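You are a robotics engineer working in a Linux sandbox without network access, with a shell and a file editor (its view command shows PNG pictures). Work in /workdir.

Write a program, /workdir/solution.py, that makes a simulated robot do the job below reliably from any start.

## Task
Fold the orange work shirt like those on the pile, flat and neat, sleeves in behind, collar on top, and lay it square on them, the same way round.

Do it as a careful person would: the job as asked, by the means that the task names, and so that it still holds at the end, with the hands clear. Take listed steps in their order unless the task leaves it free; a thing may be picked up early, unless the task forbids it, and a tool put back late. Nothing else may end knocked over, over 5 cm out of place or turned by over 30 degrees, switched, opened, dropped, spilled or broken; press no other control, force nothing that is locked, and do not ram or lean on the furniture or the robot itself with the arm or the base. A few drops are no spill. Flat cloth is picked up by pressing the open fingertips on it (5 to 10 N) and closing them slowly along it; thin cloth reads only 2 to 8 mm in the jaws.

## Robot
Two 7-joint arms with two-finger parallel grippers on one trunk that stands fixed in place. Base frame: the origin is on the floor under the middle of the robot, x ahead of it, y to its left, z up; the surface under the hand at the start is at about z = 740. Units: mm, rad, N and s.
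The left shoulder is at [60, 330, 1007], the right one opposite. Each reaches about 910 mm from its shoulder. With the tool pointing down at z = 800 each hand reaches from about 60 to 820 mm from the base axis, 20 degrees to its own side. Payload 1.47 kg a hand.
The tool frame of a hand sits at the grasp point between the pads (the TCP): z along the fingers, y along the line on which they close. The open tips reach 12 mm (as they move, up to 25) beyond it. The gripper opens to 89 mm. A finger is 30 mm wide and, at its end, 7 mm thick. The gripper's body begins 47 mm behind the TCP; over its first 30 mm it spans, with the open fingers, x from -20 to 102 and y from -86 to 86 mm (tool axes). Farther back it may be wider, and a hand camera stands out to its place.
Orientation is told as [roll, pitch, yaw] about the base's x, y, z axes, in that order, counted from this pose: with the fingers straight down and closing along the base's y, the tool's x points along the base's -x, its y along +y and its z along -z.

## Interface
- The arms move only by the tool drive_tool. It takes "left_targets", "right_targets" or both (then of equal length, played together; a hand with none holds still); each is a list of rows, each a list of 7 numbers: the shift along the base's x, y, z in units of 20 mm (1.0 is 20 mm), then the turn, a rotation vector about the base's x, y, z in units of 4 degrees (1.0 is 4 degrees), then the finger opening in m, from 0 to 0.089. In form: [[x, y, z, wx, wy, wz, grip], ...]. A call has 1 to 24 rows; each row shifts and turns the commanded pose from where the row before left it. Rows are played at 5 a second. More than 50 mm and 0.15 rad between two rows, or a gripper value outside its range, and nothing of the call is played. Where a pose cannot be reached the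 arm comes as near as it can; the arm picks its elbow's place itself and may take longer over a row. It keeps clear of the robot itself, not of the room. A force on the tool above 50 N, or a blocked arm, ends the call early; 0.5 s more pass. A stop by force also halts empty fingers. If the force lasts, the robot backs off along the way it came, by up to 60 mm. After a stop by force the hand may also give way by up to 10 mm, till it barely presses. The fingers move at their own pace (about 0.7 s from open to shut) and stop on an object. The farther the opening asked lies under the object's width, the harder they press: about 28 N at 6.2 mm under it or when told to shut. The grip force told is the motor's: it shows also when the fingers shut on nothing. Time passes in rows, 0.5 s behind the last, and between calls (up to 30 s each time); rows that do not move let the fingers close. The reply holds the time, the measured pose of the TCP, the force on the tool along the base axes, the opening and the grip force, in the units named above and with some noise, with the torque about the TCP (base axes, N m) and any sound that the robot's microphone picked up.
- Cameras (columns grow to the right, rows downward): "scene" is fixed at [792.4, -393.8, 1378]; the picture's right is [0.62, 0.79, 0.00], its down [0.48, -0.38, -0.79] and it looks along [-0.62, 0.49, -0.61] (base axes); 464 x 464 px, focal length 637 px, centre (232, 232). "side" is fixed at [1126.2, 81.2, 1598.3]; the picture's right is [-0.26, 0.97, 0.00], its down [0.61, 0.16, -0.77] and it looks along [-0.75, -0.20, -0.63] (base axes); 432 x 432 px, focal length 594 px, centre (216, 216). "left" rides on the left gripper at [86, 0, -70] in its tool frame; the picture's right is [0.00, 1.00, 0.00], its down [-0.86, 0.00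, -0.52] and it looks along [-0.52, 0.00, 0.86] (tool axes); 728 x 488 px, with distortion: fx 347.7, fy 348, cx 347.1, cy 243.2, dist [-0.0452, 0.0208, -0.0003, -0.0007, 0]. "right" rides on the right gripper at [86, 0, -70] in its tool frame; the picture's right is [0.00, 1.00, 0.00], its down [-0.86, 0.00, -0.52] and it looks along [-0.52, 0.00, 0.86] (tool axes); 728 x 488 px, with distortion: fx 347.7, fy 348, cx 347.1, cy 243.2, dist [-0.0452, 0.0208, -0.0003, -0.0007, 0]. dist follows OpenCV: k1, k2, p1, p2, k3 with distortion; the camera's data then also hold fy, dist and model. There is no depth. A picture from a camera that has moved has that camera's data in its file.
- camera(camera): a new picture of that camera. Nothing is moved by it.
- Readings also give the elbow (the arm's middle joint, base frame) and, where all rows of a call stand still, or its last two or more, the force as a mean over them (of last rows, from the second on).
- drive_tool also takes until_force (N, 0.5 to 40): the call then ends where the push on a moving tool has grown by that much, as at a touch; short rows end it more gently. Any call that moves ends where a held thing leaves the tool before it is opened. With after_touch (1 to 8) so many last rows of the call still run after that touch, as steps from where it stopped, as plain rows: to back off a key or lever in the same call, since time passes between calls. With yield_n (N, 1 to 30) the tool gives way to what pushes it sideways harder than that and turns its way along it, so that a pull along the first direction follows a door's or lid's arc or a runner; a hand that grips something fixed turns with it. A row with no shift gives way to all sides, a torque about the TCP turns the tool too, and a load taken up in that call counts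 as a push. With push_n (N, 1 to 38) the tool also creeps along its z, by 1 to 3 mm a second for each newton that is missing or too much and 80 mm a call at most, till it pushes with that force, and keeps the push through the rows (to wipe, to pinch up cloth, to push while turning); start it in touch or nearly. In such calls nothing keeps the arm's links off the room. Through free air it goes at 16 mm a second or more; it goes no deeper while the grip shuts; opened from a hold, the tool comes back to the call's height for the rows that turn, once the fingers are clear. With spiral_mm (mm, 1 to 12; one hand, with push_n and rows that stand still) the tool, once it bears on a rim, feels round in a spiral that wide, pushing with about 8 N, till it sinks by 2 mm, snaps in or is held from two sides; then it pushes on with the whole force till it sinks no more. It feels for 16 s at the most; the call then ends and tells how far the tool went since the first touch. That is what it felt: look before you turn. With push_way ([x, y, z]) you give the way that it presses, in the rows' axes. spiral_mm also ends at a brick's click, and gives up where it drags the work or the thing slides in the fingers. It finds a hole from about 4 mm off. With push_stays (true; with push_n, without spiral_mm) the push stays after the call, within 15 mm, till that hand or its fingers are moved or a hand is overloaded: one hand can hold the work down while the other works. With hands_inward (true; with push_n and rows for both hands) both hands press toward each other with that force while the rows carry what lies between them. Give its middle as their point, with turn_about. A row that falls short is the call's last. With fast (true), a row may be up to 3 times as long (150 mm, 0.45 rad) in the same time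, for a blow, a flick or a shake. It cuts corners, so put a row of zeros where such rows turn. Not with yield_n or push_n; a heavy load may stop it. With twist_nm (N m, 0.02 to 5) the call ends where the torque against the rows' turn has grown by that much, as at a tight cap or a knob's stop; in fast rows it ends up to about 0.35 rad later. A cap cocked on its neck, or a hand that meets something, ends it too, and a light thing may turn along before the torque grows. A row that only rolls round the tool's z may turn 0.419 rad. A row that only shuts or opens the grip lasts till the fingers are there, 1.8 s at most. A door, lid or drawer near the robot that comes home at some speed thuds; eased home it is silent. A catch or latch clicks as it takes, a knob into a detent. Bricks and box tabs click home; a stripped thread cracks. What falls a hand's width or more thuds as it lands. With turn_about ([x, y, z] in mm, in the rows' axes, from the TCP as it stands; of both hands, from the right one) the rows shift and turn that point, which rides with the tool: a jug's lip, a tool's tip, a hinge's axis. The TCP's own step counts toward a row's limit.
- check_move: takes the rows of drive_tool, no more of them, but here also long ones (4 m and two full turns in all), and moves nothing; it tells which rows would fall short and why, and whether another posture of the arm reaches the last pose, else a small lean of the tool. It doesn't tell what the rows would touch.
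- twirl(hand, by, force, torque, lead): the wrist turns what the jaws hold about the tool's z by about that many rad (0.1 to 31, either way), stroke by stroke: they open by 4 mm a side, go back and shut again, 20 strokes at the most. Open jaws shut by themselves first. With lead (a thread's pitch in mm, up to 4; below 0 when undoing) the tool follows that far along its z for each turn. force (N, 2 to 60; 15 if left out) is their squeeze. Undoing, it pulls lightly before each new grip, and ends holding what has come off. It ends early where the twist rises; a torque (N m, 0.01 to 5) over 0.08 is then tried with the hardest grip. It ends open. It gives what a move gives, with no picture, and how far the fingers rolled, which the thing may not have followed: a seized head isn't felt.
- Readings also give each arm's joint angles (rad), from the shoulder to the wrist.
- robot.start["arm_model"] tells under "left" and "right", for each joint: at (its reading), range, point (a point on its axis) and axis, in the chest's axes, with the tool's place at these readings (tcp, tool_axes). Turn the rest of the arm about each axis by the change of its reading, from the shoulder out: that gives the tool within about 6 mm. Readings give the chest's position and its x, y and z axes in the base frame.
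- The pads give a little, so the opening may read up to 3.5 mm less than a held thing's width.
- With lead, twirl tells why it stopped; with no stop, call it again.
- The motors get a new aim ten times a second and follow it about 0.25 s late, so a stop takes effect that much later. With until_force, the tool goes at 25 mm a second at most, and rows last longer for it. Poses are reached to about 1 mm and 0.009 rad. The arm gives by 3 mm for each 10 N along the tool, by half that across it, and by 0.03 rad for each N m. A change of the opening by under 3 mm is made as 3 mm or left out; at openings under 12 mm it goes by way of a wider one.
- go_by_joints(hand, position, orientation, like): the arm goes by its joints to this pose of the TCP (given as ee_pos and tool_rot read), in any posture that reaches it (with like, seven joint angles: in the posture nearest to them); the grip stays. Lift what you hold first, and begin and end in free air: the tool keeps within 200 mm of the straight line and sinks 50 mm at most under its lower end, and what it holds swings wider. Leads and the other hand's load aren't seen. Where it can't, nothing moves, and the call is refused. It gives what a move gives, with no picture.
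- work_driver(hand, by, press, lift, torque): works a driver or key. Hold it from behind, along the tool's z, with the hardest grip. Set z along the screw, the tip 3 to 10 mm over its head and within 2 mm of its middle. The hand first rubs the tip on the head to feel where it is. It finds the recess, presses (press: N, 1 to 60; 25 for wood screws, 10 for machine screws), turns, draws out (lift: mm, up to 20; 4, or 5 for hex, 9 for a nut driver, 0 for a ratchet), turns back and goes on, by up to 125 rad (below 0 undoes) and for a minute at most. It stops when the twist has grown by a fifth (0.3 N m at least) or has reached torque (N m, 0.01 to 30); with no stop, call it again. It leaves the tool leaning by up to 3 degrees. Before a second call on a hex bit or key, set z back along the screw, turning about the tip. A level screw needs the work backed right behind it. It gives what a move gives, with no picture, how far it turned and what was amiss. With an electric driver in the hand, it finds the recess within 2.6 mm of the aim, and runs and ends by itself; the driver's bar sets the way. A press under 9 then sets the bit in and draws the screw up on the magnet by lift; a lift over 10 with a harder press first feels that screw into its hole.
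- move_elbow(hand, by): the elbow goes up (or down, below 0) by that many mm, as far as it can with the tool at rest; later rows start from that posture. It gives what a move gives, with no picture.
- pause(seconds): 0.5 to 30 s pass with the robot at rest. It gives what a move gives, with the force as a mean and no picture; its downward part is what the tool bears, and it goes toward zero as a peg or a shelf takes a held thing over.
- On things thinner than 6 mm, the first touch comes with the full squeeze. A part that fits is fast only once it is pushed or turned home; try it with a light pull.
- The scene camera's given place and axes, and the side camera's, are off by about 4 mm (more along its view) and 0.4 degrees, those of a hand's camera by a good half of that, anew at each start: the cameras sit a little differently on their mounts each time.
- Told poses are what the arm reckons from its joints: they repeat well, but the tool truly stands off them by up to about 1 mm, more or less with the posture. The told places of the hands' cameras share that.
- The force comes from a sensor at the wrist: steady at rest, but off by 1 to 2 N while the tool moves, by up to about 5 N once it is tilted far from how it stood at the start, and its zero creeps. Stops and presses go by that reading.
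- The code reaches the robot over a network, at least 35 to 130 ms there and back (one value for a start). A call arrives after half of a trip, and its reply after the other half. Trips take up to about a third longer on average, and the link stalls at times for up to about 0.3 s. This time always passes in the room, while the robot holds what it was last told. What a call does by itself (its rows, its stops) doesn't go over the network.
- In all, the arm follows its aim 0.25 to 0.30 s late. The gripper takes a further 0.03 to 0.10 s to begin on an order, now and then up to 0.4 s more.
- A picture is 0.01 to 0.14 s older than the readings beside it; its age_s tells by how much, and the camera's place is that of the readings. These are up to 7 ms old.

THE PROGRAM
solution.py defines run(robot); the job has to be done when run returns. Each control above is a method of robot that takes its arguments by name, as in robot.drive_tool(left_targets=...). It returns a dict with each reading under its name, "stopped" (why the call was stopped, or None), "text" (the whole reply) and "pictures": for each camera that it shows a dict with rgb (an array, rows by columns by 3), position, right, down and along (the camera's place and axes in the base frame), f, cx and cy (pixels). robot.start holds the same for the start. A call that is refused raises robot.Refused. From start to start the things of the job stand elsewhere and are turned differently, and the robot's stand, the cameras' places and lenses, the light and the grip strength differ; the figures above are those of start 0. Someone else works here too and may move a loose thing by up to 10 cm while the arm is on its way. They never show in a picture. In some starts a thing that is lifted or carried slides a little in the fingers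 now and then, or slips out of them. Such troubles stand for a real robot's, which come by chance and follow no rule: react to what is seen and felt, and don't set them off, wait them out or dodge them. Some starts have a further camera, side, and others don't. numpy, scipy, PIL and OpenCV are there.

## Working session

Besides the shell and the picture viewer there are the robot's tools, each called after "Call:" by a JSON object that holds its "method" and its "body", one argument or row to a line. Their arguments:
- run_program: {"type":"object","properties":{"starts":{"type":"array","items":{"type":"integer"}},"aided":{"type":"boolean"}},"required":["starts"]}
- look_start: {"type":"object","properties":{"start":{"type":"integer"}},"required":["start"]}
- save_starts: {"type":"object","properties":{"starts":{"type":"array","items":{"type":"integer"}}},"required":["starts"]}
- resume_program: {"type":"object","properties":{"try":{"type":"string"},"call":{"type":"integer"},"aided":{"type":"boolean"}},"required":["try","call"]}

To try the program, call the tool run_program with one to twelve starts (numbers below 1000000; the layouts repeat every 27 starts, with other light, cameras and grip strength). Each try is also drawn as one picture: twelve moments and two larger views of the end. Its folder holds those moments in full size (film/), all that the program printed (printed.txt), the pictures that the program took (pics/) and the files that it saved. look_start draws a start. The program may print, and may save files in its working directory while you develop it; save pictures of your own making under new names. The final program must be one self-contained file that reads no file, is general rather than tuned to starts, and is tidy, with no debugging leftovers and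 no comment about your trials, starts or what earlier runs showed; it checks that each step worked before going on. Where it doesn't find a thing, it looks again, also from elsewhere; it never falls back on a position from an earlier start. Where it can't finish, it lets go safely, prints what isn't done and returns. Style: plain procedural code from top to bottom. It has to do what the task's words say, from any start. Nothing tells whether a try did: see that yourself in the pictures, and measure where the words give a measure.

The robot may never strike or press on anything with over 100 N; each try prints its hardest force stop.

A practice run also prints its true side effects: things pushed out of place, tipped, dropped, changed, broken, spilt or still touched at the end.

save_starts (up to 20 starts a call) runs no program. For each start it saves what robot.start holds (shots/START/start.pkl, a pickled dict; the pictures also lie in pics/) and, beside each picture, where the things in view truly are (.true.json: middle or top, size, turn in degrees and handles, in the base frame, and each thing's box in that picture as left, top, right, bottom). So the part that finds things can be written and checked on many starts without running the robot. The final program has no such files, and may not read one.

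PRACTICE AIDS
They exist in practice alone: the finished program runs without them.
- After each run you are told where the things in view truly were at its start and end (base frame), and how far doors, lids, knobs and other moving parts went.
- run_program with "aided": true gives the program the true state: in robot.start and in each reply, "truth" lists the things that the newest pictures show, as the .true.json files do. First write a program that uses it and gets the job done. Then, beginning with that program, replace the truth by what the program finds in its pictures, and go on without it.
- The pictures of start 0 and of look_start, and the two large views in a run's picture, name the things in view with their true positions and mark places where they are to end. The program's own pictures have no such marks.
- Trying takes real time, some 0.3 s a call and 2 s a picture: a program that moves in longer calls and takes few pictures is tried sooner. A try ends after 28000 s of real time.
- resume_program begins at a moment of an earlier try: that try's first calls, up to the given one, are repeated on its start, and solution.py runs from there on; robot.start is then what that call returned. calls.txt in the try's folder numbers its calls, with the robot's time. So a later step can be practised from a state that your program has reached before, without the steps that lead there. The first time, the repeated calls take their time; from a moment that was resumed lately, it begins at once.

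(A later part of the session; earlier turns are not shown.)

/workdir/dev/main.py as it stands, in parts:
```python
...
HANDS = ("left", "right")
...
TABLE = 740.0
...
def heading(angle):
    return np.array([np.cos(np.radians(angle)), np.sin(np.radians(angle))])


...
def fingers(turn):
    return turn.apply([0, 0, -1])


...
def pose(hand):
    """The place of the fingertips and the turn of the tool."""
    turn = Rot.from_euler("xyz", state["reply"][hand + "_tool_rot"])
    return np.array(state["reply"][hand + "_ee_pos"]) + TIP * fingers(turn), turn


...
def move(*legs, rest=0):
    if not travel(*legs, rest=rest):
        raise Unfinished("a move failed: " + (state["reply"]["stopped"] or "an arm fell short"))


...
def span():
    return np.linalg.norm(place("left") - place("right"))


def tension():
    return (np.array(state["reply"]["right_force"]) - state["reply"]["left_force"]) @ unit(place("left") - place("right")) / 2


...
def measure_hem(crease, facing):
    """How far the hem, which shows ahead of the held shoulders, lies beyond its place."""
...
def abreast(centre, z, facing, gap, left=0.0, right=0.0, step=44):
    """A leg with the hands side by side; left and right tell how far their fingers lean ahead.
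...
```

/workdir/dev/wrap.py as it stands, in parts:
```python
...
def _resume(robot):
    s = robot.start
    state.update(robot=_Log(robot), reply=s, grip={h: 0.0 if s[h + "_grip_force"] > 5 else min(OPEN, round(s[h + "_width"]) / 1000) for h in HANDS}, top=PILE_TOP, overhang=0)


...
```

View /tmp/s.png

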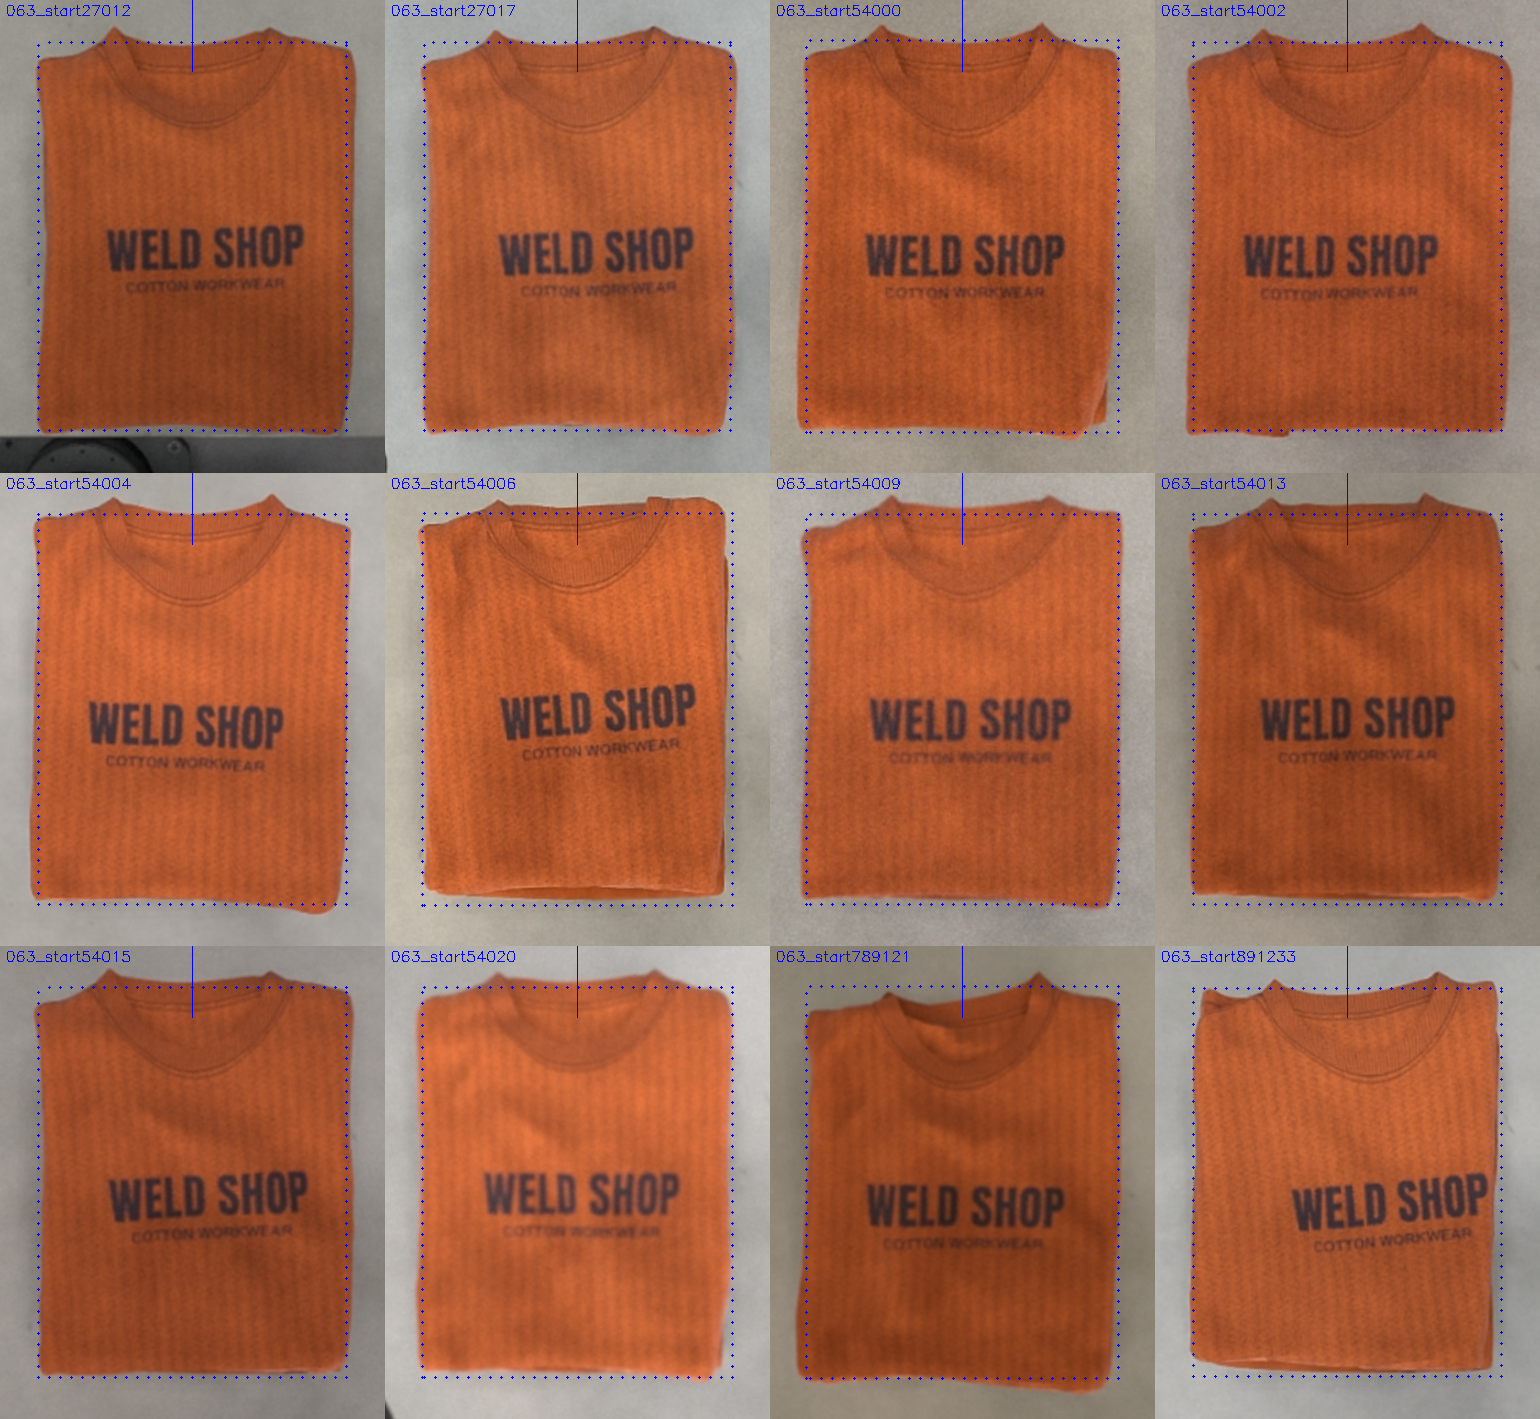

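```bash
cd /workdir && for s in 891233 27017 789121; do echo == $s; sed -n '1,200p' runs/063_start$s/log.txt | awk '/find_shoulders/{p=1} p{print} /measure_half/{exit}' | sed 's/ J[-0-9.,]*//g' | cut -c1-170; done; python3 dev/half2.py runs/063_start891233 runs/063_start27017 runs/063_start789121 runs/063_start54006
```

```text
== 891233
   find_shoulders -> [{'left': [618, 203], 'right': [687, -109]}, 12.9]
#11 d11 t=15.9/34 l[618, 203, 864] F[0.0, 0.5, 0.2] w88.8 r[687, -108, 865] F[-0.4, -0.2, 0.2] w88.8 
   view 4 750.0
   mismatch -> 0.0
#14 d4 t=17.7/53 l[618, 203, 783] F[0.0, 0.4, -0.1] w45.2 r[687, -108, 783] F[-0.6, 0.1, 0.0] w44.8 
#15 d8 t=21.3/116 l[620, 204, 768] F[-0.3, 0.5, 7.0] w14.8 r[689, -107, 768] F[-1.0, 1.0, 7.3] w15.2 
#16 d2 t=27.0/215 l[620, 203, 768] F[-0.5, 0.5, 7.0] w5.2 r[689, -107, 768] F[-1.0, 0.9, 6.9] w5.6 
#17 d3 t=28.2/254 l[597, 203, 842] F[-0.2, -0.2, -0.2] w5.2 r[667, -108, 842] F[-0.4, 0.0, -0.3] w2.8 
#18 d12 t=31.3/333 l[619, 140, 1235] F[-1.0, 0.2, -0.5] w4.8 r[418, -111, 1237] F[-0.2, -0.6, -0.4] w2.8 
#19 d11 t=34.1/385 l[698, -85, 1380] F[-0.8, 0.7, -0.4] w4.4 r[352, -86, 1396] F[-0.1, -1.1, -1.1] w2.8 
#20 m0 t=35.6/416 l[698, -85, 1380] F[-0.9, 0.7, -0.4] w4.4 r[352, -86, 1395] F[-0.3, -1.0, -1.0] w2.8 
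#21 d2 t=36.5/431 l[704, -85, 1379] F[-1.0, 0.4, -0.1] w4.4 r[346, -85, 1396] F[0.0, -1.2, -1.2] w2.8 
#22 d2 t=37.5/448 l[708, -86, 1379] F[-1.3, 0.7, -0.3] w4.4 r[341, -85, 1395] F[0.3, -1.0, -1.3] w2.8 
#23 d2 t=38.5/463 l[713, -86, 1379] F[-1.9, 0.7, -0.2] w4.4 r[336, -85, 1395] F[0.7, -1.4, -1.2] w2.8 
#24 d12 t=41.9/517 l[734, 218, 1194] F[-1.2, -0.1, -0.4] w2.4 r[360, 216, 1169] F[-0.2, -0.7, -1.2] w2.8 
#25 d12 t=44.9/564 l[747, 262, 976] F[-0.9, 0.4, 0.2] w2.4 r[364, 266, 959] F[-0.4, -0.6, -0.9] w2.8 
#26 d7 t=47.0/597 l[746, 205, 917] F[-0.3, 0.3, 0.5] w2.4 r[361, 217, 922] F[0.8, 0.2, 0.1] w2.8 
   view 5 740.0
   measure_hem -> 43.5
#28 d4 t=48.5/622 l[742, 144, 875] F[-0.8, 0.1, 0.8] w2.4 r[356, 157, 881] F[1.0, 0.0, 0.0] w2.8 
#29 d2 t=49.5/636 l[754, 144, 874] F[-2.3, 0.2, 1.1] w2.4 r[344, 157, 882] F[3.2, 0.0, -0.1] w2.8 
#30 d2 t=50.4/649 l[761, 144, 874] F[-4.5, 0.9, 0.8] w2.4 r[337, 157, 882] F[5.3, -0.4, 0.2] w2.8 
#31 d8 t=52.6/687 l[741, 64, 784] F[-0.5, 0.8, 1.0] w2.4 r[354, 84, 782] F[1.2, 0.6, 0.4] w2.8 
#32 d4 t=54.3/707 l[740, 62, 893] F[0.0, 0.4, 0.2] w32.4 r[354, 83, 892] F[1.3, 1.1, -0.2] w31.6 
#33 d12 t=58.0/711 l[569, 264, 1175] F[-0.6, 0.0, 0.0] w88.8 r[513, 14, 1175] F[0.4, -1.6, -0.4] w88.8 
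#34 d2 t=59.8/713 l[542, 294, 1221] F[-0.3, -0.1, -0.4] w88.8 r[542, 0, 1221] F[-0.1, -1.7, -0.4] w88.8 
   view 6 752.0
   measure_half -> [{'left': [742, 258], 'right': [687, -7]}, 333.3, None]
== 27017
   find_shoulders -> [{'left': [611, 205], 'right': [685, -109]}, 13.3]
#11 d11 t=16.3/26 l[611, 204, 866] F[-0.1, 0.2, 0.1] w88.8 r[686, -109, 866] F[0.2, 0.0, -0.1] w88.8 
   view 4 750.0
   mismatch -> 0.0
#14 d4 t=18.7/49 l[611, 205, 782] F[-0.1, 0.3, 0.1] w45.2 r[685, -109, 783] F[0.1, -0.1, -0.2] w44.8 
#15 d8 t=22.1/104 l[613, 205, 769] F[-0.3, 1.0, 7.4] w14.8 r[687, -108, 768] F[-0.3, 1.3, 7.1] w15.2 
#16 d2 t=27.8/209 l[613, 205, 768] F[0.6, 0.6, 7.2] w4.0 r[687, -108, 767] F[-0.4, 0.7, 7.4] w3.2 
#17 d3 t=29.0/232 l[591, 205, 844] F[0.0, 0.1, 0.3] w4.0 r[665, -109, 841] F[0.1, 0.2, -0.3] w3.2 
#18 d12 t=32.0/294 l[619, 141, 1234] F[0.4, -0.5, -1.0] w4.0 r[417, -111, 1236] F[0.5, 0.2, -1.6] w3.2 
#19 d11 t=35.5/356 l[698, -83, 1380] F[-0.6, 0.4, -0.3] w4.0 r[348, -87, 1397] F[0.6, 0.0, -0.9] w2.8 
#20 m0 t=37.0/379 l[698, -84, 1382] F[-0.5, 0.1, -0.4] w4.0 r[348, -87, 1397] F[0.6, 0.1, -0.8] w2.8 
#21 d2 t=38.0/390 l[704, -83, 1380] F[-1.0, 0.4, -0.3] w4.0 r[343, -87, 1396] F[1.3, -0.4, -0.8] w2.8 
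#22 d2 t=38.9/402 l[708, -84, 1380] F[-1.7, 0.5, -0.5] w4.0 r[339, -87, 1396] F[1.9, -0.1, -1.0] w3.2 
#23 d12 t=42.7/459 l[728, 217, 1195] F[-0.4, 0.2, -0.5] w3.6 r[361, 215, 1169] F[0.7, 0.0, -0.5] w2.8 
#24 d12 t=46.4/518 l[740, 266, 974] F[-0.6, 0.0, -0.1] w3.6 r[364, 264, 959] F[0.5, 0.1, -0.4] w2.8 
#25 d7 t=49.2/563 l[740, 205, 918] F[-0.2, 0.1, -0.2] w3.6 r[362, 215, 921] F[0.5, 0.1, -0.4] w2.8 
   view 5 740.0
   measure_hem -> 1.7
#27 d4 t=50.7/592 l[737, 165, 875] F[-0.4, 0.7, -0.3] w3.6 r[358, 172, 882] F[0.4, 0.1, -0.4] w2.8 
#28 d2 t=51.6/611 l[749, 163, 874] F[-2.0, 0.2, -0.3] w3.6 r[346, 173, 882] F[1.9, -0.1, -0.4] w2.8 
#29 d2 t=52.6/629 l[757, 163, 874] F[-4.4, 0.5, 0.0] w4.0 r[338, 173, 882] F[4.5, -0.4, -0.5] w2.8 
#30 d8 t=55.1/671 l[736, 84, 784] F[-0.1, 0.1, 0.0] w3.6 r[357, 100, 783] F[0.0, 0.1, -0.1] w2.8 
#31 d4 t=56.7/688 l[735, 83, 894] F[0.1, 0.3, 0.1] w31.6 r[357, 99, 893] F[0.0, -0.2, -0.3] w32.0 
#32 d12 t=60.4/692 l[568, 267, 1175] F[-0.1, -0.1, 0.3] w88.4 r[514, 17, 1174] F[0.1, -0.1, 0.1] w88.8 
#33 d2 t=61.4/693 l[542, 295, 1222] F[0.0, 0.0, 0.2] w88.4 r[543, 0, 1221] F[0.2, 0.1, -0.5] w88.8 
   view 6 752.0
   measure_half -> [{'left': [719, 301], 'right': [684, 56]}, 356.5, None]
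== 789121
   find_shoulders -> [{'left': [473, 183], 'right': [610, -111]}, 25.1]
#11 d10 t=16.6/35 l[472, 183, 865] F[0.2, 0.2, -0.3] w88.7 r[610, -111, 866] F[-0.3, 0.0, 0.1] w88.7 
   view 4 750.0
   mismatch -> 0.0
#14 d4 t=18.2/47 l[473, 184, 783] F[0.0, 0.1, -0.1] w45.2 r[610, -111, 784] F[-0.1, 0.0, 0.3] w45.2 
#15 d8 t=21.6/112 l[474, 183, 769] F[-0.1, 1.3, 7.0] w14.8 r[611, -109, 768] F[-1.3, 0.9, 7.1] w15.7 
#16 d2 t=27.4/234 l[474, 183, 769] F[-0.9, 0.9, 7.0] w6.8 r[612, -109, 768] F[-0.8, 0.0, 7.2] w5.9 
#17 d3 t=29.3/270 l[452, 183, 845] F[0.2, 0.0, -0.5] w4.0 r[589, -111, 842] F[-0.4, 0.0, 0.0] w4.0 
#18 d12 t=32.3/330 l[576, 137, 1235] F[0.6, -0.1, -1.3] w4.0 r[394, -114, 1237] F[0.2, 0.0, -0.8] w3.6 
#19 d11 t=35.1/389 l[695, -76, 1382] F[-0.4, 0.5, -0.8] w4.0 r[345, -95, 1396] F[0.5, -0.2, -0.8] w3.6 
#20 m0 t=36.6/417 l[695, -76, 1382] F[-0.3, 0.2, -0.6] w4.0 r[345, -95, 1396] F[0.7, -0.1, -1.1] w3.6 
#21 d2 t=37.6/431 l[700, -76, 1381] F[-1.2, 0.4, -0.6] w4.0 r[339, -95, 1396] F[1.4, -0.1, -0.9] w3.6 
#22 d2 t=38.6/445 l[704, -76, 1380] F[-1.7, 0.3, -0.7] w4.0 r[336, -95, 1396] F[2.1, -0.3, -0.6] w3.6 
#23 d12 t=41.7/509 l[711, 227, 1196] F[-0.3, 0.3, -0.9] w3.6 r[344, 206, 1170] F[1.0, 0.3, -0.7] w3.6 
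#24 d12 t=44.7/570 l[720, 273, 980] F[-0.1, 0.4, -0.8] w3.6 r[345, 256, 965] F[0.4, 0.6, -0.4] w3.6 
#25 d7 t=46.9/604 l[722, 214, 917] F[0.0, 0.5, -0.7] w3.6 r[346, 208, 920] F[0.3, 0.0, -0.9] w3.6 
   view 5 740.0
   measure_hem -> -6.0
#27 d4 t=48.4/631 l[721, 176, 875] F[-0.3, 0.2, -0.7] w3.6 r[343, 168, 881] F[0.4, -0.1, -0.3] w3.6 
#28 d2 t=49.3/647 l[733, 175, 874] F[-2.7, 0.2, -0.5] w3.6 r[331, 168, 882] F[2.7, 0.2, -0.2] w3.6 
#29 d2 t=50.3/662 l[738, 174, 874] F[-4.7, 0.4, -0.6] w3.6 r[326, 168, 882] F[4.6, 0.0, -0.3] w3.6 
#30 d8 t=52.5/700 l[723, 96, 784] F[-0.2, 0.2, 0.0] w3.6 r[344, 94, 783] F[0.2, -0.2, 1.1] w3.6 
#31 d4 t=54.3/721 l[722, 96, 893] F[0.0, 0.2, -0.2] w31.7 r[344, 94, 892] F[-0.2, 0.0, -0.7] w31.7 
#32 d12 t=58.0/724 l[567, 268, 1175] F[0.1, 0.2, -0.2] w88.7 r[512, 16, 1175] F[-0.2, -0.5, -0.1] w88.7 
#33 d2 t=59.1/727 l[541, 295, 1222] F[0.0, 0.1, -0.3] w88.7 r[542, 0, 1221] F[-0.1, 0.1, -0.4] w88.7 
   view 6 752.0
   measure_half -> [{'left': [677, 326], 'right': [663, 88]}, 365.6, None]
runs/063_start891233 {'left': array([740., 259.]), 'right': array([685.,  -6.])} 334 7
runs/063_start27017 {'left': array([719., 301.]), 'right': array([684.,  55.])} 356 7
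runs/063_start789121 {'left': array([677., 327.]), 'right': array([663.,  88.])} 366 7
runs/063_start54006 {'left': array([693., 303.]), 'right': array([670.,  54.])} 354 7
```

View /tmp/h.png

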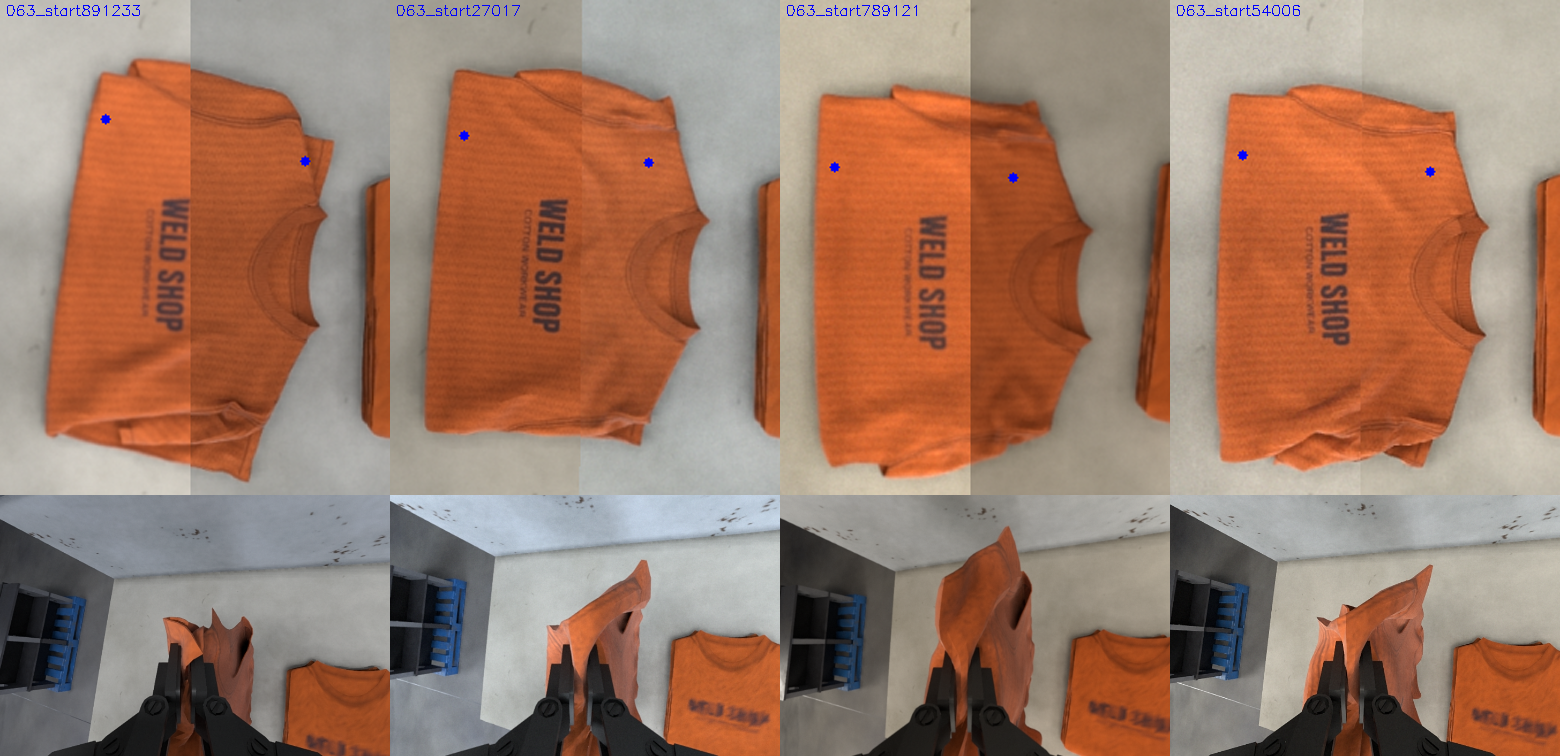

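```bash
cd /workdir && head -30 runs/054_start27017/calls.txt | cut -c1-200; cat > dev/wid.py <<'EOF'
import sys,re,glob
for f in sorted(sum((glob.glob(p+'/log.txt') for p in sys.argv[1:]),[])):
    t=open(f).read()
    if 'find_shoulders' not in t or 'measure_half' not in t: continue
    s=t[t.rindex('find_shoulders',0,t.index('measure_half')):t.index('measure_half')]
    W=[(float(a),float(b)) for a,b in re.findall(r' l\[.*?w([\d.]+).* r\[.*?w([\d.]+)',s)]
    W=[w for w in W if w[0]<10 and w[1]<10]
    def short(i):
        o=[]
        for k,w in enumerate(W):
            if not o or abs(w[i]-o[-1][1])>0.5: o.append((k,w[i]))
        return ' '.join('%d:%.1f'%x for x in o)
    h=re.search(r'measure_half -> \[(\{.*\}|None), ([\d.]+)',t)
    hem=re.search(r'measure_hem -> (.*)',t)
    g=re.findall(r'-?\d+',h.group(1))
    print('%-16s L %-28s R %-28s len %s hem %-9s grips %s'%(f.split('/')[1],short(0),short(1),h.group(2),hem.group(1) if hem else '',','.join(g)))
EOF
python3 dev/wid.py 'runs/04[6-9]*' 'runs/05*' 'runs/063*'
```

```text
1 4.1 s go_by_joints
2 7.9 s go_by_joints
3 9.1 s drive_tool
4 9.1 s camera
5 9.3 s camera
6 10.9 s drive_tool
7 10.9 s camera
8 12.6 s drive_tool
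9 12.7 s camera
10 12.8 s camera
11 16.4 s drive_tool
12 16.4 s camera
13 16.6 s camera
14 18.8 s drive_tool
15 22.0 s drive_tool
16 27.8 s drive_tool
17 28.9 s drive_tool
18 32.7 s drive_tool
19 35.4 s drive_tool
20 37.0 s move_elbow
21 38.7 s drive_tool
22 39.7 s drive_tool
23 40.6 s drive_tool
24 43.8 s drive_tool
25 46.9 s drive_tool
26 49.4 s drive_tool
27 50.4 s drive_tool
28 51.4 s drive_tool
29 54.0 s drive_tool
30 55.8 s drive_tool
046_start108     L 0:3.4                        R 0:6.8 1:3.4                  len 360.6 hem           grips 677,323,669,80
046_start1081    L 0:3.7                        R 0:3.7 7:3.1                  len 350.0 hem           grips 683,313,668,59
046_start1086    L 0:3.6                        R 0:4.8 11:3.6                 len 357.4 hem           grips 680,320,669,73
046_start110     L 0:5.6 1:4.7 5:5.3 7:4.7 8:3.7 R 0:4.7 9:4.0 10:4.7 11:5.3 12:3.1 len 357.2 hem           grips 672,311,659,64
046_start116     L 0:7.1 2:4.4                  R 0:6.8 1:3.7                  len 362.9 hem           grips 724,313,692,73
046_start125     L 0:7.6 1:4.4                  R 0:3.2                        len 360.3 hem           grips 706,310,681,67
046_start127     L 0:5.4 1:4.1                  R 0:5.4 1:3.7 7:3.1            len 366.3 hem           grips 669,326,656,88
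046_start131     L 0:6.0 1:3.5                  R 0:4.8 7:3.5                  len 361.8 hem           grips 681,321,667,79
046_start133     L 0:4.8 6:4.1                  R 0:3.3                        len 360.5 hem           grips 697,325,681,82
046_start37      L 0:6.0 1:4.0                  R 0:5.2 1:3.6                  len 363.2 hem           grips 682,327,666,87
046_start94      L 0:4.4                        R 0:4.4 3:2.7                  len 359.3 hem           grips 691,313,667,69
047_start120     L 0:7.5 3:6.8                  R 0:3.1                        len 361.6 hem           grips 743,305,696,66
047_start135     L 0:4.0                        R 0:4.0                        len 353.0 hem           grips 664,319,657,68
047_start143     L 0:5.6 3:4.8                  R 0:5.3 1:3.1                  len 354.7 hem           grips 732,310,694,63
047_start146     L 0:5.7 6:4.7                  R 0:5.7 2:4.7 3:3.6            len 359.1 hem           grips 708,318,682,74
047_start147     L 0:8.8 1:5.2 3:4.4 8:3.9      R 0:4.4 3:3.9 11:4.4 12:3.9    len 355.3 hem           grips 727,312,691,65
047_start148     L 0:4.5 1:3.9                  R 0:7.3 1:3.6                  len 363.9 hem           grips 696,316,678,76
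047_start154     L 0:4.0                        R 0:6.8 1:3.6                  len 361.4 hem           grips 683,323,669,80
047_start158     L 0:4.0                        R 0:4.3 8:3.6                  len 361.4 hem           grips 682,319,664,77
047_start160     L 0:3.6                        R 0:3.9                        len 362.4 hem           grips 698,317,672,76
047_start174     L 0:6.0 1:5.2 3:3.6            R 0:6.8 1:3.6                  len 358.1 hem           grips 738,306,693,64
050_start162     L 0:3.5                        R 0:4.8 8:2.8                  len 354.0 hem           grips 686,315,667,66
050_start163     L 0:3.6                        R 0:6.9 1:3.6                  len 366.8 hem           grips 674,325,662,87
050_start164     L 0:8.3 1:4.1                  R 0:6.5 1:3.2                  len 362.9 hem           grips 666,327,661,86
050_start165     L 0:3.6                        R 0:3.9                        len 362.9 hem           grips 679,319,661,78
050_start166     L 0:4.1                        R 0:5.4 1:3.7 3:3.1            len 361.9 hem           grips 685,324,669,82
050_start167     L 0:6.0 1:5.2 8:4.3            R 0:4.8 7:4.1                  len 360.0 hem           grips 691,319,673,76
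050_start168     L 0:3.6                        R 0:4.0                        len 368.9 hem           grips 669,319,657,84
050_start169     L 0:6.0 1:5.2 9:3.6            R 0:6.0 1:3.6                  len 355.5 hem           grips 700,311,675,63
050_start170     L 0:5.2 8:3.2                  R 0:3.2                        len 360.6 hem           grips 725,308,683,68
050_start171     L 0:8.1 1:3.9                  R 0:3.9                        len 350.6 hem           grips 680,318,666,64
050_start185     L 0:3.6                        R 0:3.6                        len 360.6 hem           grips 686,316,667,73
050_start201     L 0:4.1                        R 0:4.8 11:3.1                 len 361.9 hem           grips 721,302,685,62
055_start27017   L 0:6.0 1:5.2 7:3.2            R 0:4.8 8:4.0 11:4.8 12:4.0    len 345.5 hem           grips 714,289,675,33
055_start891233  L 0:4.0 7:3.2                  R 0:6.4 1:3.6                  len 352.3 hem           grips 713,308,684,58
058_start2008    L 0:5.9 2:4.9 6:4.1            R 0:5.9 1:4.1 2:3.5            len 359.7 hem           grips 700,319,674,75
058_start2022    L 0:5.6 8:3.6                  R 0:3.6                        len 350.9 hem           grips 690,310,672,58
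058_start27001   L 0:6.0 1:3.9                  R 0:4.4 2:3.9 11:4.4 13:2.3    len 349.1 hem           grips 686,317,668,62
058_start27010   L 0:3.9                        R 0:5.7 1:3.3                  len 365.5 hem           grips 680,321,662,83
058_start27012   L 0:3.5                        R 0:4.8 4:3.8 6:4.5 8:3.5 15:4.5 16:3.5 len 330.5 hem           grips 708,285,690,23
058_start27017   L 0:4.0                        R 0:5.6 1:3.6                  len 364.4 hem           grips 704,311,678,72
058_start27025   L 0:4.1                        R 0:3.3                        len 359.7 hem           grips 701,321,676,77
058_start456791  L 0:6.4 1:4.0                  R 0:5.6 1:3.5                  len 362.2 hem           grips 673,317,663,75
058_start5408    L 0:4.0 8:3.3                  R 0:5.0 1:3.3                  len 356.2 hem           grips 733,302,692,57
058_start5423    L 0:4.0                        R 0:5.9 1:3.5                  len 357.3 hem           grips 679,324,660,78
058_start789121  L 0:5.6 1:3.6                  R 0:5.2 2:3.6                  len 379.5 hem           grips 677,327,660,103
058_start891233  L 0:4.4 8:3.6 9:2.8            R 0:5.6 1:3.6                  len 353.2 hem           grips 706,305,676,55
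063_start27012   L 0:4.8 8:3.8 12:4.5 15:3.8    R 0:6.1 1:3.2                  len 369.1 hem 10.9      grips 733,299,690,68
063_start27017   L 0:4.0                        R 0:3.2                        len 356.5 hem 1.7       grips 719,301,684,56
063_start54000   L 0:5.2 2:3.5                  R 0:5.2 1:3.1                  len 358.0 hem 20.0      grips 684,296,667,50
063_start54002   L 0:3.6                        R 0:5.2 3:3.6                  len 359.8 hem 4.0       grips 671,310,656,66
063_start54004   L 0:4.0 8:3.2                  R 0:6.0 8:5.2 12:6.0 13:5.2    len 352.1 hem 18.1      grips 667,303,661,51
063_start54006   L 0:4.5 1:3.8 14:3.2           R 0:3.5                        len 353.4 hem 12.0      grips 693,303,670,53
063_start54009   L 0:6.8 1:3.6                  R 0:4.8 1:3.2                  len 361.2 hem -12.0     grips 689,331,673,89
063_start54013   L 0:4.7 12:5.3 13:3.7          R 0:3.7                        len 362.0 hem 8.6       grips 694,314,673,73
063_start54015   L 0:6.5 1:3.5                  R 0:3.5                        len 367.3 hem 4.0       grips 687,315,671,79
063_start54020   L 0:5.1 1:4.4 2:3.1            R 0:4.1                        len 353.9 hem 2.5       grips 693,315,673,65
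063_start789121  L 0:6.8 1:4.0                  R 0:5.9 1:4.0                  len 365.6 hem -6.0      grips 677,326,663,88
063_start891233  L 0:5.2 3:4.4 8:2.4            R 0:5.6 1:2.8                  len 333.3 hem 43.5      grips 742,258,687,-7
```

```bash
cd /workdir && python3 - <<'EOF'
import cv2,numpy as np,re
ims=[]
for s in (891233,27017,789121,54006):
    d='runs/063_start%d'%s
    t=open(d+'/log.txt').read()
    g=list(map(int,re.findall(r'-?\d+',re.search(r'find_shoulders -> \[(\{.*\})',t).group(1))))
    o=cv2.imread(d+'/top_03.png'); o2=cv2.imread(d+'/top_05.png')
    cx,cy=(g[0]+g[2])/2-110,(g[1]+g[3])/2
    r,c=int((1100-cx)/2),int((900-cy)/2)
    for x,y in (g[:2],g[2:]): cv2.circle(o,(int((900-y)/2),int((1100-x)/2)),2,(255,0,0),-1)
    a=cv2.resize(o[r-120:r+120,c-150:c+150],(400,320),interpolation=cv2.INTER_CUBIC)
    b=cv2.resize(o2[110:430,250:650],(400,320))
    cv2.putText(a,str(s),(5,15),0,.5,(255,0,0),1)
    ims.append(np.vstack([a,b]))
cv2.imwrite('/tmp/a.png',np.hstack(ims))
EOF
```

```text
(no output)
```

View /tmp/a.png

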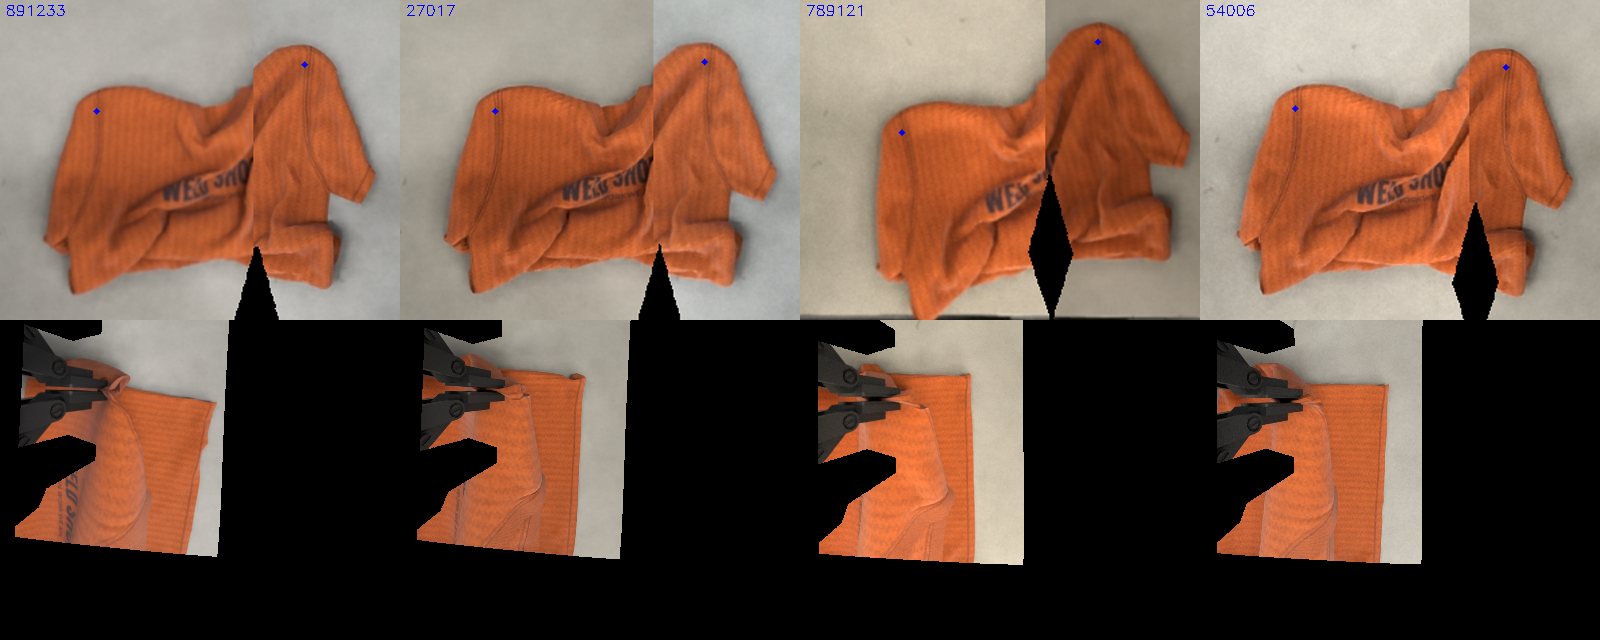

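```bash
cd /workdir && cat > dev/t_slide.py <<'EOF'


def run(robot):
    _resume(robot)
    farther = np.clip((NEAREST - 300) / 95, 0, 1)
    crease, facing = np.array([533 + 54 * farther, 326]), -90 - 6 * farther

    def laying(left_of_crease, z, gap, left, right, step):
        return abreast(crease - left_of_crease * heading(facing), z, facing, gap, left, right, step)
    gap, turning = span() - RELAX, TABLE + 353 - 94
    global play
    whole = play

    def piecewise(paths, **options):
        n = len(paths["left"])
        for k in range(0, n, PIECE):
            whole({h: p[k:k + PIECE] for h, p in paths.items()})
            print("    span %.1f tension %.1f lean L %.0f R %.0f" % (span(), tension(), *[np.degrees(np.arccos(-fingers(pose(h)[1])[2])) for h in HANDS]))
        return True
    play = piecewise
    print("    span %.1f tension %.1f lean L %.0f R %.0f" % (span(), tension(), *[np.degrees(np.arccos(-fingers(pose(h)[1])[2])) for h in HANDS]))
    move(laying(-340, 1272, gap, 0, -20, 40), laying(-140, 1230, gap, 0, -45, 40), laying(-5, turning + 30, gap, 0, -55, 40),
         laying(0, turning, gap, 0, -55, 15), laying(-72, turning - 60, gap, 10, -25, 30), laying(-125, 897, gap, 34, 17, 30))
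    measure_hem(crease, facing)
EOF
grep -n "" runs/063_start891233/log.txt | sed -n 20,36p | cut -c1-220; (cat dev/main.py dev/wrap.py; echo "NEAREST, RELAX, PIECE = 344, 5, 2"; cat dev/t_slide.py) > solution.py
```

```text
20:#20 m0 t=35.6/416 l[698, -85, 1380] F[-0.9, 0.7, -0.4] w4.4 J0.1,0.7,1.1,0.8,-1.0,0.7,-0.7 r[352, -86, 1395] F[-0.3, -1.0, -1.0] w2.8 J0.4,-0.1,0.2,1.0,0.1,1.9,2.3 
21:#21 d2 t=36.5/431 l[704, -85, 1379] F[-1.0, 0.4, -0.1] w4.4 J0.1,0.7,1.1,0.8,-1.0,0.6,-0.7 r[346, -85, 1396] F[0.0, -1.2, -1.2] w2.8 J0.4,-0.1,0.2,1.0,0.1,1.9,2.3 
22:#22 d2 t=37.5/448 l[708, -86, 1379] F[-1.3, 0.7, -0.3] w4.4 J0.1,0.7,1.1,0.8,-1.0,0.6,-0.7 r[341, -85, 1395] F[0.3, -1.0, -1.3] w2.8 J0.4,-0.2,0.2,1.0,0.1,1.9,2.3 
23:#23 d2 t=38.5/463 l[713, -86, 1379] F[-1.9, 0.7, -0.2] w4.4 J0.1,0.7,1.0,0.8,-1.0,0.6,-0.7 r[336, -85, 1395] F[0.7, -1.4, -1.2] w2.8 J0.4,-0.2,0.2,1.0,0.1,1.9,2.3 
24:#24 d12 t=41.9/517 l[734, 218, 1194] F[-1.2, -0.1, -0.4] w2.4 J-0.4,0.7,1.1,0.9,-0.7,1.4,-1.2 r[360, 216, 1169] F[-0.2, -0.7, -1.2] w2.8 J0.6,0.0,0.4,1.8,0.6,0.7,2.2 
25:#25 d12 t=44.9/564 l[747, 262, 976] F[-0.9, 0.4, 0.2] w2.4 J-0.4,1.0,1.0,0.9,-0.7,1.5,-1.3 r[364, 266, 959] F[-0.4, -0.6, -0.9] w2.8 J1.0,0.4,0.1,1.8,0.4,0.6,2.4 
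26:#26 d7 t=47.0/597 l[746, 205, 917] F[-0.3, 0.3, 0.5] w2.4 J-0.5,1.2,1.2,0.9,-0.5,1.4,-1.3 r[361, 217, 922] F[0.8, 0.2, 0.1] w2.8 J1.2,0.8,-0.1,1.0,-0.0,1.6,2.8 
27:   view 5 740.0
28:   measure_hem -> 43.5
29:#28 d4 t=48.5/622 l[742, 144, 875] F[-0.8, 0.1, 0.8] w2.4 J-0.5,1.4,1.3,1.0,-0.3,1.2,-1.4 r[356, 157, 881] F[1.0, 0.0, 0.0] w2.8 J1.2,0.9,-0.2,1.0,-0.2,1.8,2.8 
30:#29 d2 t=49.5/636 l[754, 144, 874] F[-2.3, 0.2, 1.1] w2.4 J-0.5,1.4,1.3,0.9,-0.3,1.2,-1.5 r[344, 157, 882] F[3.2, 0.0, -0.1] w2.8 J1.2,0.9,-0.2,1.0,-0.2,1.7,2.9 
31:#30 d2 t=50.4/649 l[761, 144, 874] F[-4.5, 0.9, 0.8] w2.4 J-0.5,1.4,1.3,0.9,-0.3,1.2,-1.5 r[337, 157, 882] F[5.3, -0.4, 0.2] w2.8 J1.3,0.9,-0.2,1.0,-0.2,1.7,2.9 
32:#31 d8 t=52.6/687 l[741, 64, 784] F[-0.5, 0.8, 1.0] w2.4 J-0.3,1.4,1.1,1.0,-0.5,1.0,-1.3 r[354, 84, 782] F[1.2, 0.6, 0.4] w2.8 J1.2,0.9,-0.2,1.2,-0.1,1.7,2.8 
33:#32 d4 t=54.3/707 l[740, 62, 893] F[0.0, 0.4, 0.2] w32.4 J-0.3,1.3,1.2,1.0,-0.4,1.1,-1.2 r[354, 83, 892] F[1.3, 1.1, -0.2] w31.6 J1.2,0.8,-0.2,1.1,-0.1,1.9,2.8 
34:#33 d12 t=58.0/711 l[569, 264, 1175] F[-0.6, 0.0, 0.0] w88.8 J-2.0,0.5,2.3,1.9,-0.4,1.0,0.2 r[513, 14, 1175] F[0.4, -1.6, -0.4] w88.8 J1.0,0.1,-0.1,1.5,-0.5,1.3,1.1 
35:#34 d2 t=59.8/713 l[542, 294, 1221] F[-0.3, -0.1, -0.4] w88.8 J-2.1,0.5,2.4,1.8,-0.5,1.2,0.4 r[542, 0, 1221] F[-0.1, -1.7, -0.4] w88.8 J0.9,0.1,-0.2,1.4,-0.3,1.3,0.8 
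36:   view 6 752.0
```

Call:
{"method": "resume_program", "body": {
  "try": "063_start891233",
  "call": 23
}}

```text
start 891233: the program ran to its end; ended at 58 s after 17 calls; force stops 0; side effects: wear tee is still touched; picture: runs/064_start891233/film.png
truly, at the start (base frame, mm): orange work shirt middle [488.0, 48.0, 759.0], its own corners (two of the hem, then the upper outer ends) [[419.0, 288.0, 742.0], [396.0, -158.0, 745.0], [567.0, -135.0, 741.0], [516.0, 246.0, 741.0]], the middle of its top edge [594.0, 22.0, 742.0], 37% lying open; folded orange work shirt middle [473.0, -483.0, 789.0], turned -75.0 degrees; folded orange work shirt middle [479.0, -478.0, 769.0], turned -74.0 degrees; folded orange work shirt middle [476.0, -482.0, 749.0], turned -77.0 degrees
truly, at the end (base frame, mm): orange work shirt middle [537.0, 237.0, 780.0], its own corners (two of the hem, then the upper outer ends) [[718.0, 11.0, 742.0], [266.0, 108.0, 748.0], [323.0, 228.0, 760.0], [742.0, 183.0, 762.0]], the middle of its top edge [547.0, 144.0, 869.0], 47% lying open
#5 d2 t=44.3/276 l[729, 180, 1251] F[-1.2, 0.6, -0.5] w4.4 J-0.4,0.6,1.2,0.9,-0.8,1.3,-1.1 r[358, 178, 1229] F[-0.4, -1.0, -1.0] w2.8 J0.5,-0.1,0.3,1.7,0.6,0.9,2.3 
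    span 385.4 tension 0.4 lean L 35 R 45
#6 d2 t=45.4/287 l[734, 218, 1194] F[-1.0, 0.3, -0.6] w4.0 J-0.4,0.7,1.1,0.9,-0.7,1.4,-1.2 r[360, 215, 1170] F[-0.3, -0.7, -1.5] w2.8 J0.6,0.0,0.4,1.8,0.6,0.7,2.2 
    span 385.6 tension 0.4 lean L 28 R 48
#7 d2 t=46.5/296 l[738, 255, 1138] F[-0.9, -0.1, -0.7] w4.0 J-0.5,0.7,1.1,1.0,-0.7,1.4,-1.2 r[361, 253, 1109] F[-0.5, -0.5, -1.3] w2.8 J0.6,0.1,0.4,1.8,0.7,0.5,2.1 
    span 386.4 tension 0.2 lean L 22 R 51
#8 d2 t=47.6/304 l[743, 293, 1082] F[-0.7, 0.1, -0.4] w4.0 J-0.4,0.8,1.1,0.9,-0.8,1.5,-1.3 r[364, 291, 1050] F[-0.3, -0.7, -1.3] w2.8 J0.7,0.3,0.4,1.8,0.9,0.3,1.9 
    span 385.0 tension 0.2 lean L 14 R 54
#9 d2 t=48.8/311 l[745, 314, 1044] F[-0.5, -0.1, -0.4] w4.0 J-0.4,0.9,1.0,0.9,-0.8,1.5,-1.3 r[365, 312, 1011] F[0.0, -0.8, -1.2] w2.8 J0.7,0.4,0.5,1.8,1.0,0.2,1.8 
    span 384.8 tension 0.2 lean L 10 R 55
#10 d2 t=49.7/318 l[747, 316, 1023] F[-1.2, -0.1, 0.0] w4.0 J-0.4,0.9,1.0,0.9,-0.8,1.5,-1.3 r[364, 315, 989] F[0.1, -0.4, -1.4] w2.8 J0.7,0.5,0.6,1.8,1.0,0.2,1.7 
    span 386.5 tension 0.6 lean L 9 R 55
#11 d2 t=51.4/331 l[746, 292, 1002] F[-1.0, 0.3, -0.4] w4.0 J-0.4,0.9,1.0,0.9,-0.7,1.5,-1.3 r[364, 289, 976] F[-0.5, -0.3, -0.8] w2.8 J0.9,0.4,0.2,1.8,0.7,0.4,2.1 
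    span 385.1 tension 0.3 lean L 8 R 43
#12 d2 t=52.4/339 l[746, 262, 974] F[-0.6, 0.0, 0.3] w4.0 J-0.4,1.0,1.0,0.9,-0.7,1.5,-1.3 r[362, 264, 959] F[-0.7, -0.3, -1.0] w2.8 J1.0,0.4,0.1,1.8,0.4,0.6,2.4 
    span 386.0 tension -0.1 lean L 10 R 31
#13 d2 t=54.1/352 l[745, 241, 956] F[-0.8, 0.2, 0.1] w4.0 J-0.4,1.0,1.1,0.9,-0.6,1.4,-1.3 r[362, 247, 947] F[-0.5, -0.2, -0.4] w2.8 J1.1,0.4,-0.0,1.6,0.2,0.8,2.6 
    span 384.3 tension 0.2 lean L 14 R 18
#14 d2 t=55.3/361 l[744, 228, 941] F[-0.6, -0.1, -0.1] w4.0 J-0.5,1.1,1.2,0.9,-0.6,1.4,-1.3 r[360, 235, 937] F[0.0, -0.1, 0.1] w2.8 J1.1,0.5,-0.1,1.4,0.1,1.1,2.7 
    span 384.4 tension 0.3 lean L 22 R 5
#15 d2 t=57.1/373 l[746, 213, 926] F[-0.6, 0.3, 0.2] w4.0 J-0.5,1.2,1.2,0.9,-0.5,1.4,-1.3 r[360, 222, 929] F[0.3, 0.0, -0.1] w2.8 J1.1,0.7,-0.1,1.1,-0.0,1.4,2.7 
    span 385.7 tension 0.5 lean L 30 R 8
#16 d1 t=58.0/380 l[745, 207, 918] F[-0.5, 0.4, 0.5] w4.0 J-0.5,1.2,1.2,0.9,-0.5,1.4,-1.3 r[360, 217, 920] F[0.3, 0.2, 0.0] w2.8 J1.2,0.8,-0.1,0.9,-0.0,1.6,2.8 
    span 384.6 tension 0.4 lean L 34 R 14
   view 1 740.0
   measure_hem -> 15.2
```

```bash
cd /workdir && head -12 runs/064_start891233/printed.txt | cut -c1-200; (cat dev/main.py dev/wrap.py; echo "NEAREST, RELAX, PIECE = 344, 5, 12"; cat dev/t_slide.py) > solution.py
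```

```text
    span 390.0 tension 1.4 lean L 75 R 23
#1 d2 t=39.4/234 l[713, -51, 1334] F[-1.2, 0.1, -0.4] w4.4 J-0.0,0.7,1.1,0.9,-1.0,0.8,-0.7 r[342, -49, 1342] F[-0.2, -0.8, -0.8] w2.8 J0.4,-0.2,0.2,1.2,0.2,1.8,2.3 
    span 387.1 tension 0.5 lean L 63 R 20
#2 d2 t=40.4/242 l[717, -13, 1287] F[-1.4, 0.5, 0.0] w4.4 J-0.1,0.7,1.1,0.9,-0.9,1.0,-0.8 r[349, -12, 1287] F[-0.2, 0.1, -0.1] w2.8 J0.4,-0.2,0.2,1.4,0.3,1.7,2.3 
    span 385.7 tension 0.6 lean L 51 R 20
#3 d2 t=42.1/256 l[722, 50, 1274] F[-1.4, 0.1, -0.5] w4.4 J-0.2,0.6,1.1,0.9,-0.8,1.1,-0.9 r[353, 49, 1268] F[-0.2, -0.7, -1.1] w2.8 J0.5,-0.2,0.2,1.5,0.4,1.5,2.3 
    span 384.9 tension 0.6 lean L 45 R 28
#4 d2 t=43.2/266 l[725, 116, 1264] F[-1.1, 0.4, -0.5] w4.4 J-0.3,0.6,1.1,0.9,-0.8,1.2,-1.0 r[355, 115, 1248] F[-0.1, -0.3, -1.0] w2.8 J0.5,-0.1,0.3,1.6,0.5,1.2,2.4 
    span 385.7 tension 0.5 lean L 40 R 37
#5 d2 t=44.3/276 l[729, 180, 1251] F[-1.2, 0.6, -0.5] w4.4 J-0.4,0.6,1.2,0.9,-0.8,1.3,-1.1 r[358, 178, 1229] F[-0.4, -1.0, -1.0] w2.8 J0.5,-0.1,0.3,1.7,0.6,0.9,2.3 
    span 385.4 tension 0.4 lean L 35 R 45
#6 d2 t=45.4/287 l[734, 218, 1194] F[-1.0, 0.3, -0.6] w4.0 J-0.4,0.7,1.1,0.9,-0.7,1.4,-1.2 r[360, 215, 1170] F[-0.3, -0.7, -1.5] w2.8 J0.6,0.0,0.4,1.8,0.6,0.7,2.2 
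```

Call:
{"method": "resume_program", "body": {
  "try": "063_start891233",
  "call": 23
}}

```text
start 891233: the program ran to its end; ended at 47 s after 4 calls; force stops 0; side effects: wear tee is still touched; picture: runs/065_start891233/film.png
truly, at the start (base frame, mm): orange work shirt middle [488.0, 48.0, 759.0], its own corners (two of the hem, then the upper outer ends) [[419.0, 288.0, 742.0], [396.0, -158.0, 745.0], [567.0, -135.0, 741.0], [516.0, 246.0, 741.0]], the middle of its top edge [594.0, 22.0, 742.0], 37% lying open; folded orange work shirt middle [473.0, -483.0, 789.0], turned -75.0 degrees; folded orange work shirt middle [479.0, -478.0, 769.0], turned -74.0 degrees; folded orange work shirt middle [476.0, -482.0, 749.0], turned -77.0 degrees
truly, at the end (base frame, mm): orange work shirt middle [536.0, 223.0, 779.0], its own corners (two of the hem, then the upper outer ends) [[720.0, 7.0, 741.0], [255.0, 71.0, 753.0], [319.0, 226.0, 755.0], [748.0, 162.0, 767.0]], the middle of its top edge [547.0, 144.0, 870.0], 48% lying open
    span 390.0 tension 1.4 lean L 75 R 23
#1 d12 t=41.6/36 l[733, 218, 1194] F[-1.0, 0.0, -0.7] w4.0 J-0.4,0.7,1.2,1.0,-0.7,1.4,-1.2 r[360, 215, 1168] F[-0.1, -0.5, -1.4] w2.8 J0.6,0.0,0.4,1.8,0.6,0.7,2.2 
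    span 384.7 tension 0.4 lean L 28 R 48
#2 d12 t=44.6/59 l[746, 262, 977] F[-1.1, 0.3, 0.5] w4.0 J-0.4,1.0,1.1,0.9,-0.7,1.5,-1.3 r[362, 265, 960] F[-0.3, -0.2, -0.8] w2.8 J1.0,0.4,0.1,1.8,0.4,0.6,2.4 
    span 386.4 tension 0.4 lean L 9 R 31
#3 d7 t=46.9/77 l[745, 206, 917] F[-0.4, 0.1, 0.8] w4.0 J-0.5,1.2,1.2,0.9,-0.5,1.4,-1.4 r[360, 217, 921] F[0.5, -0.1, 0.2] w2.8 J1.2,0.8,-0.1,0.9,-0.0,1.6,2.8 
    span 384.6 tension 0.5 lean L 34 R 14
   view 1 740.0
   measure_hem -> 39.6
```

```bash
cd /workdir && python3 - <<'EOF'
import cv2,numpy as np,glob
def L(d,k):
    f=sorted(x for x in glob.glob(d+'/pics/*left*.png') if '/000' not in x)[k]; o=cv2.imread(f); cv2.putText(o,d[5:],(5,15),0,.6,(255,0,0),2); return cv2.resize(o,(520,349),interpolation=cv2.INTER_AREA)
a=[L('runs/063_start891233',3),L('runs/065_start891233',0),L('runs/063_start27017',3)]
b=[L('runs/063_start891233',2),L('runs/063_start789121',3),L('runs/063_start27017',2)]
cv2.imwrite('/tmp/a.png',np.vstack([np.hstack(a),np.hstack(b)]))
EOF
```

```text
(no output)
```

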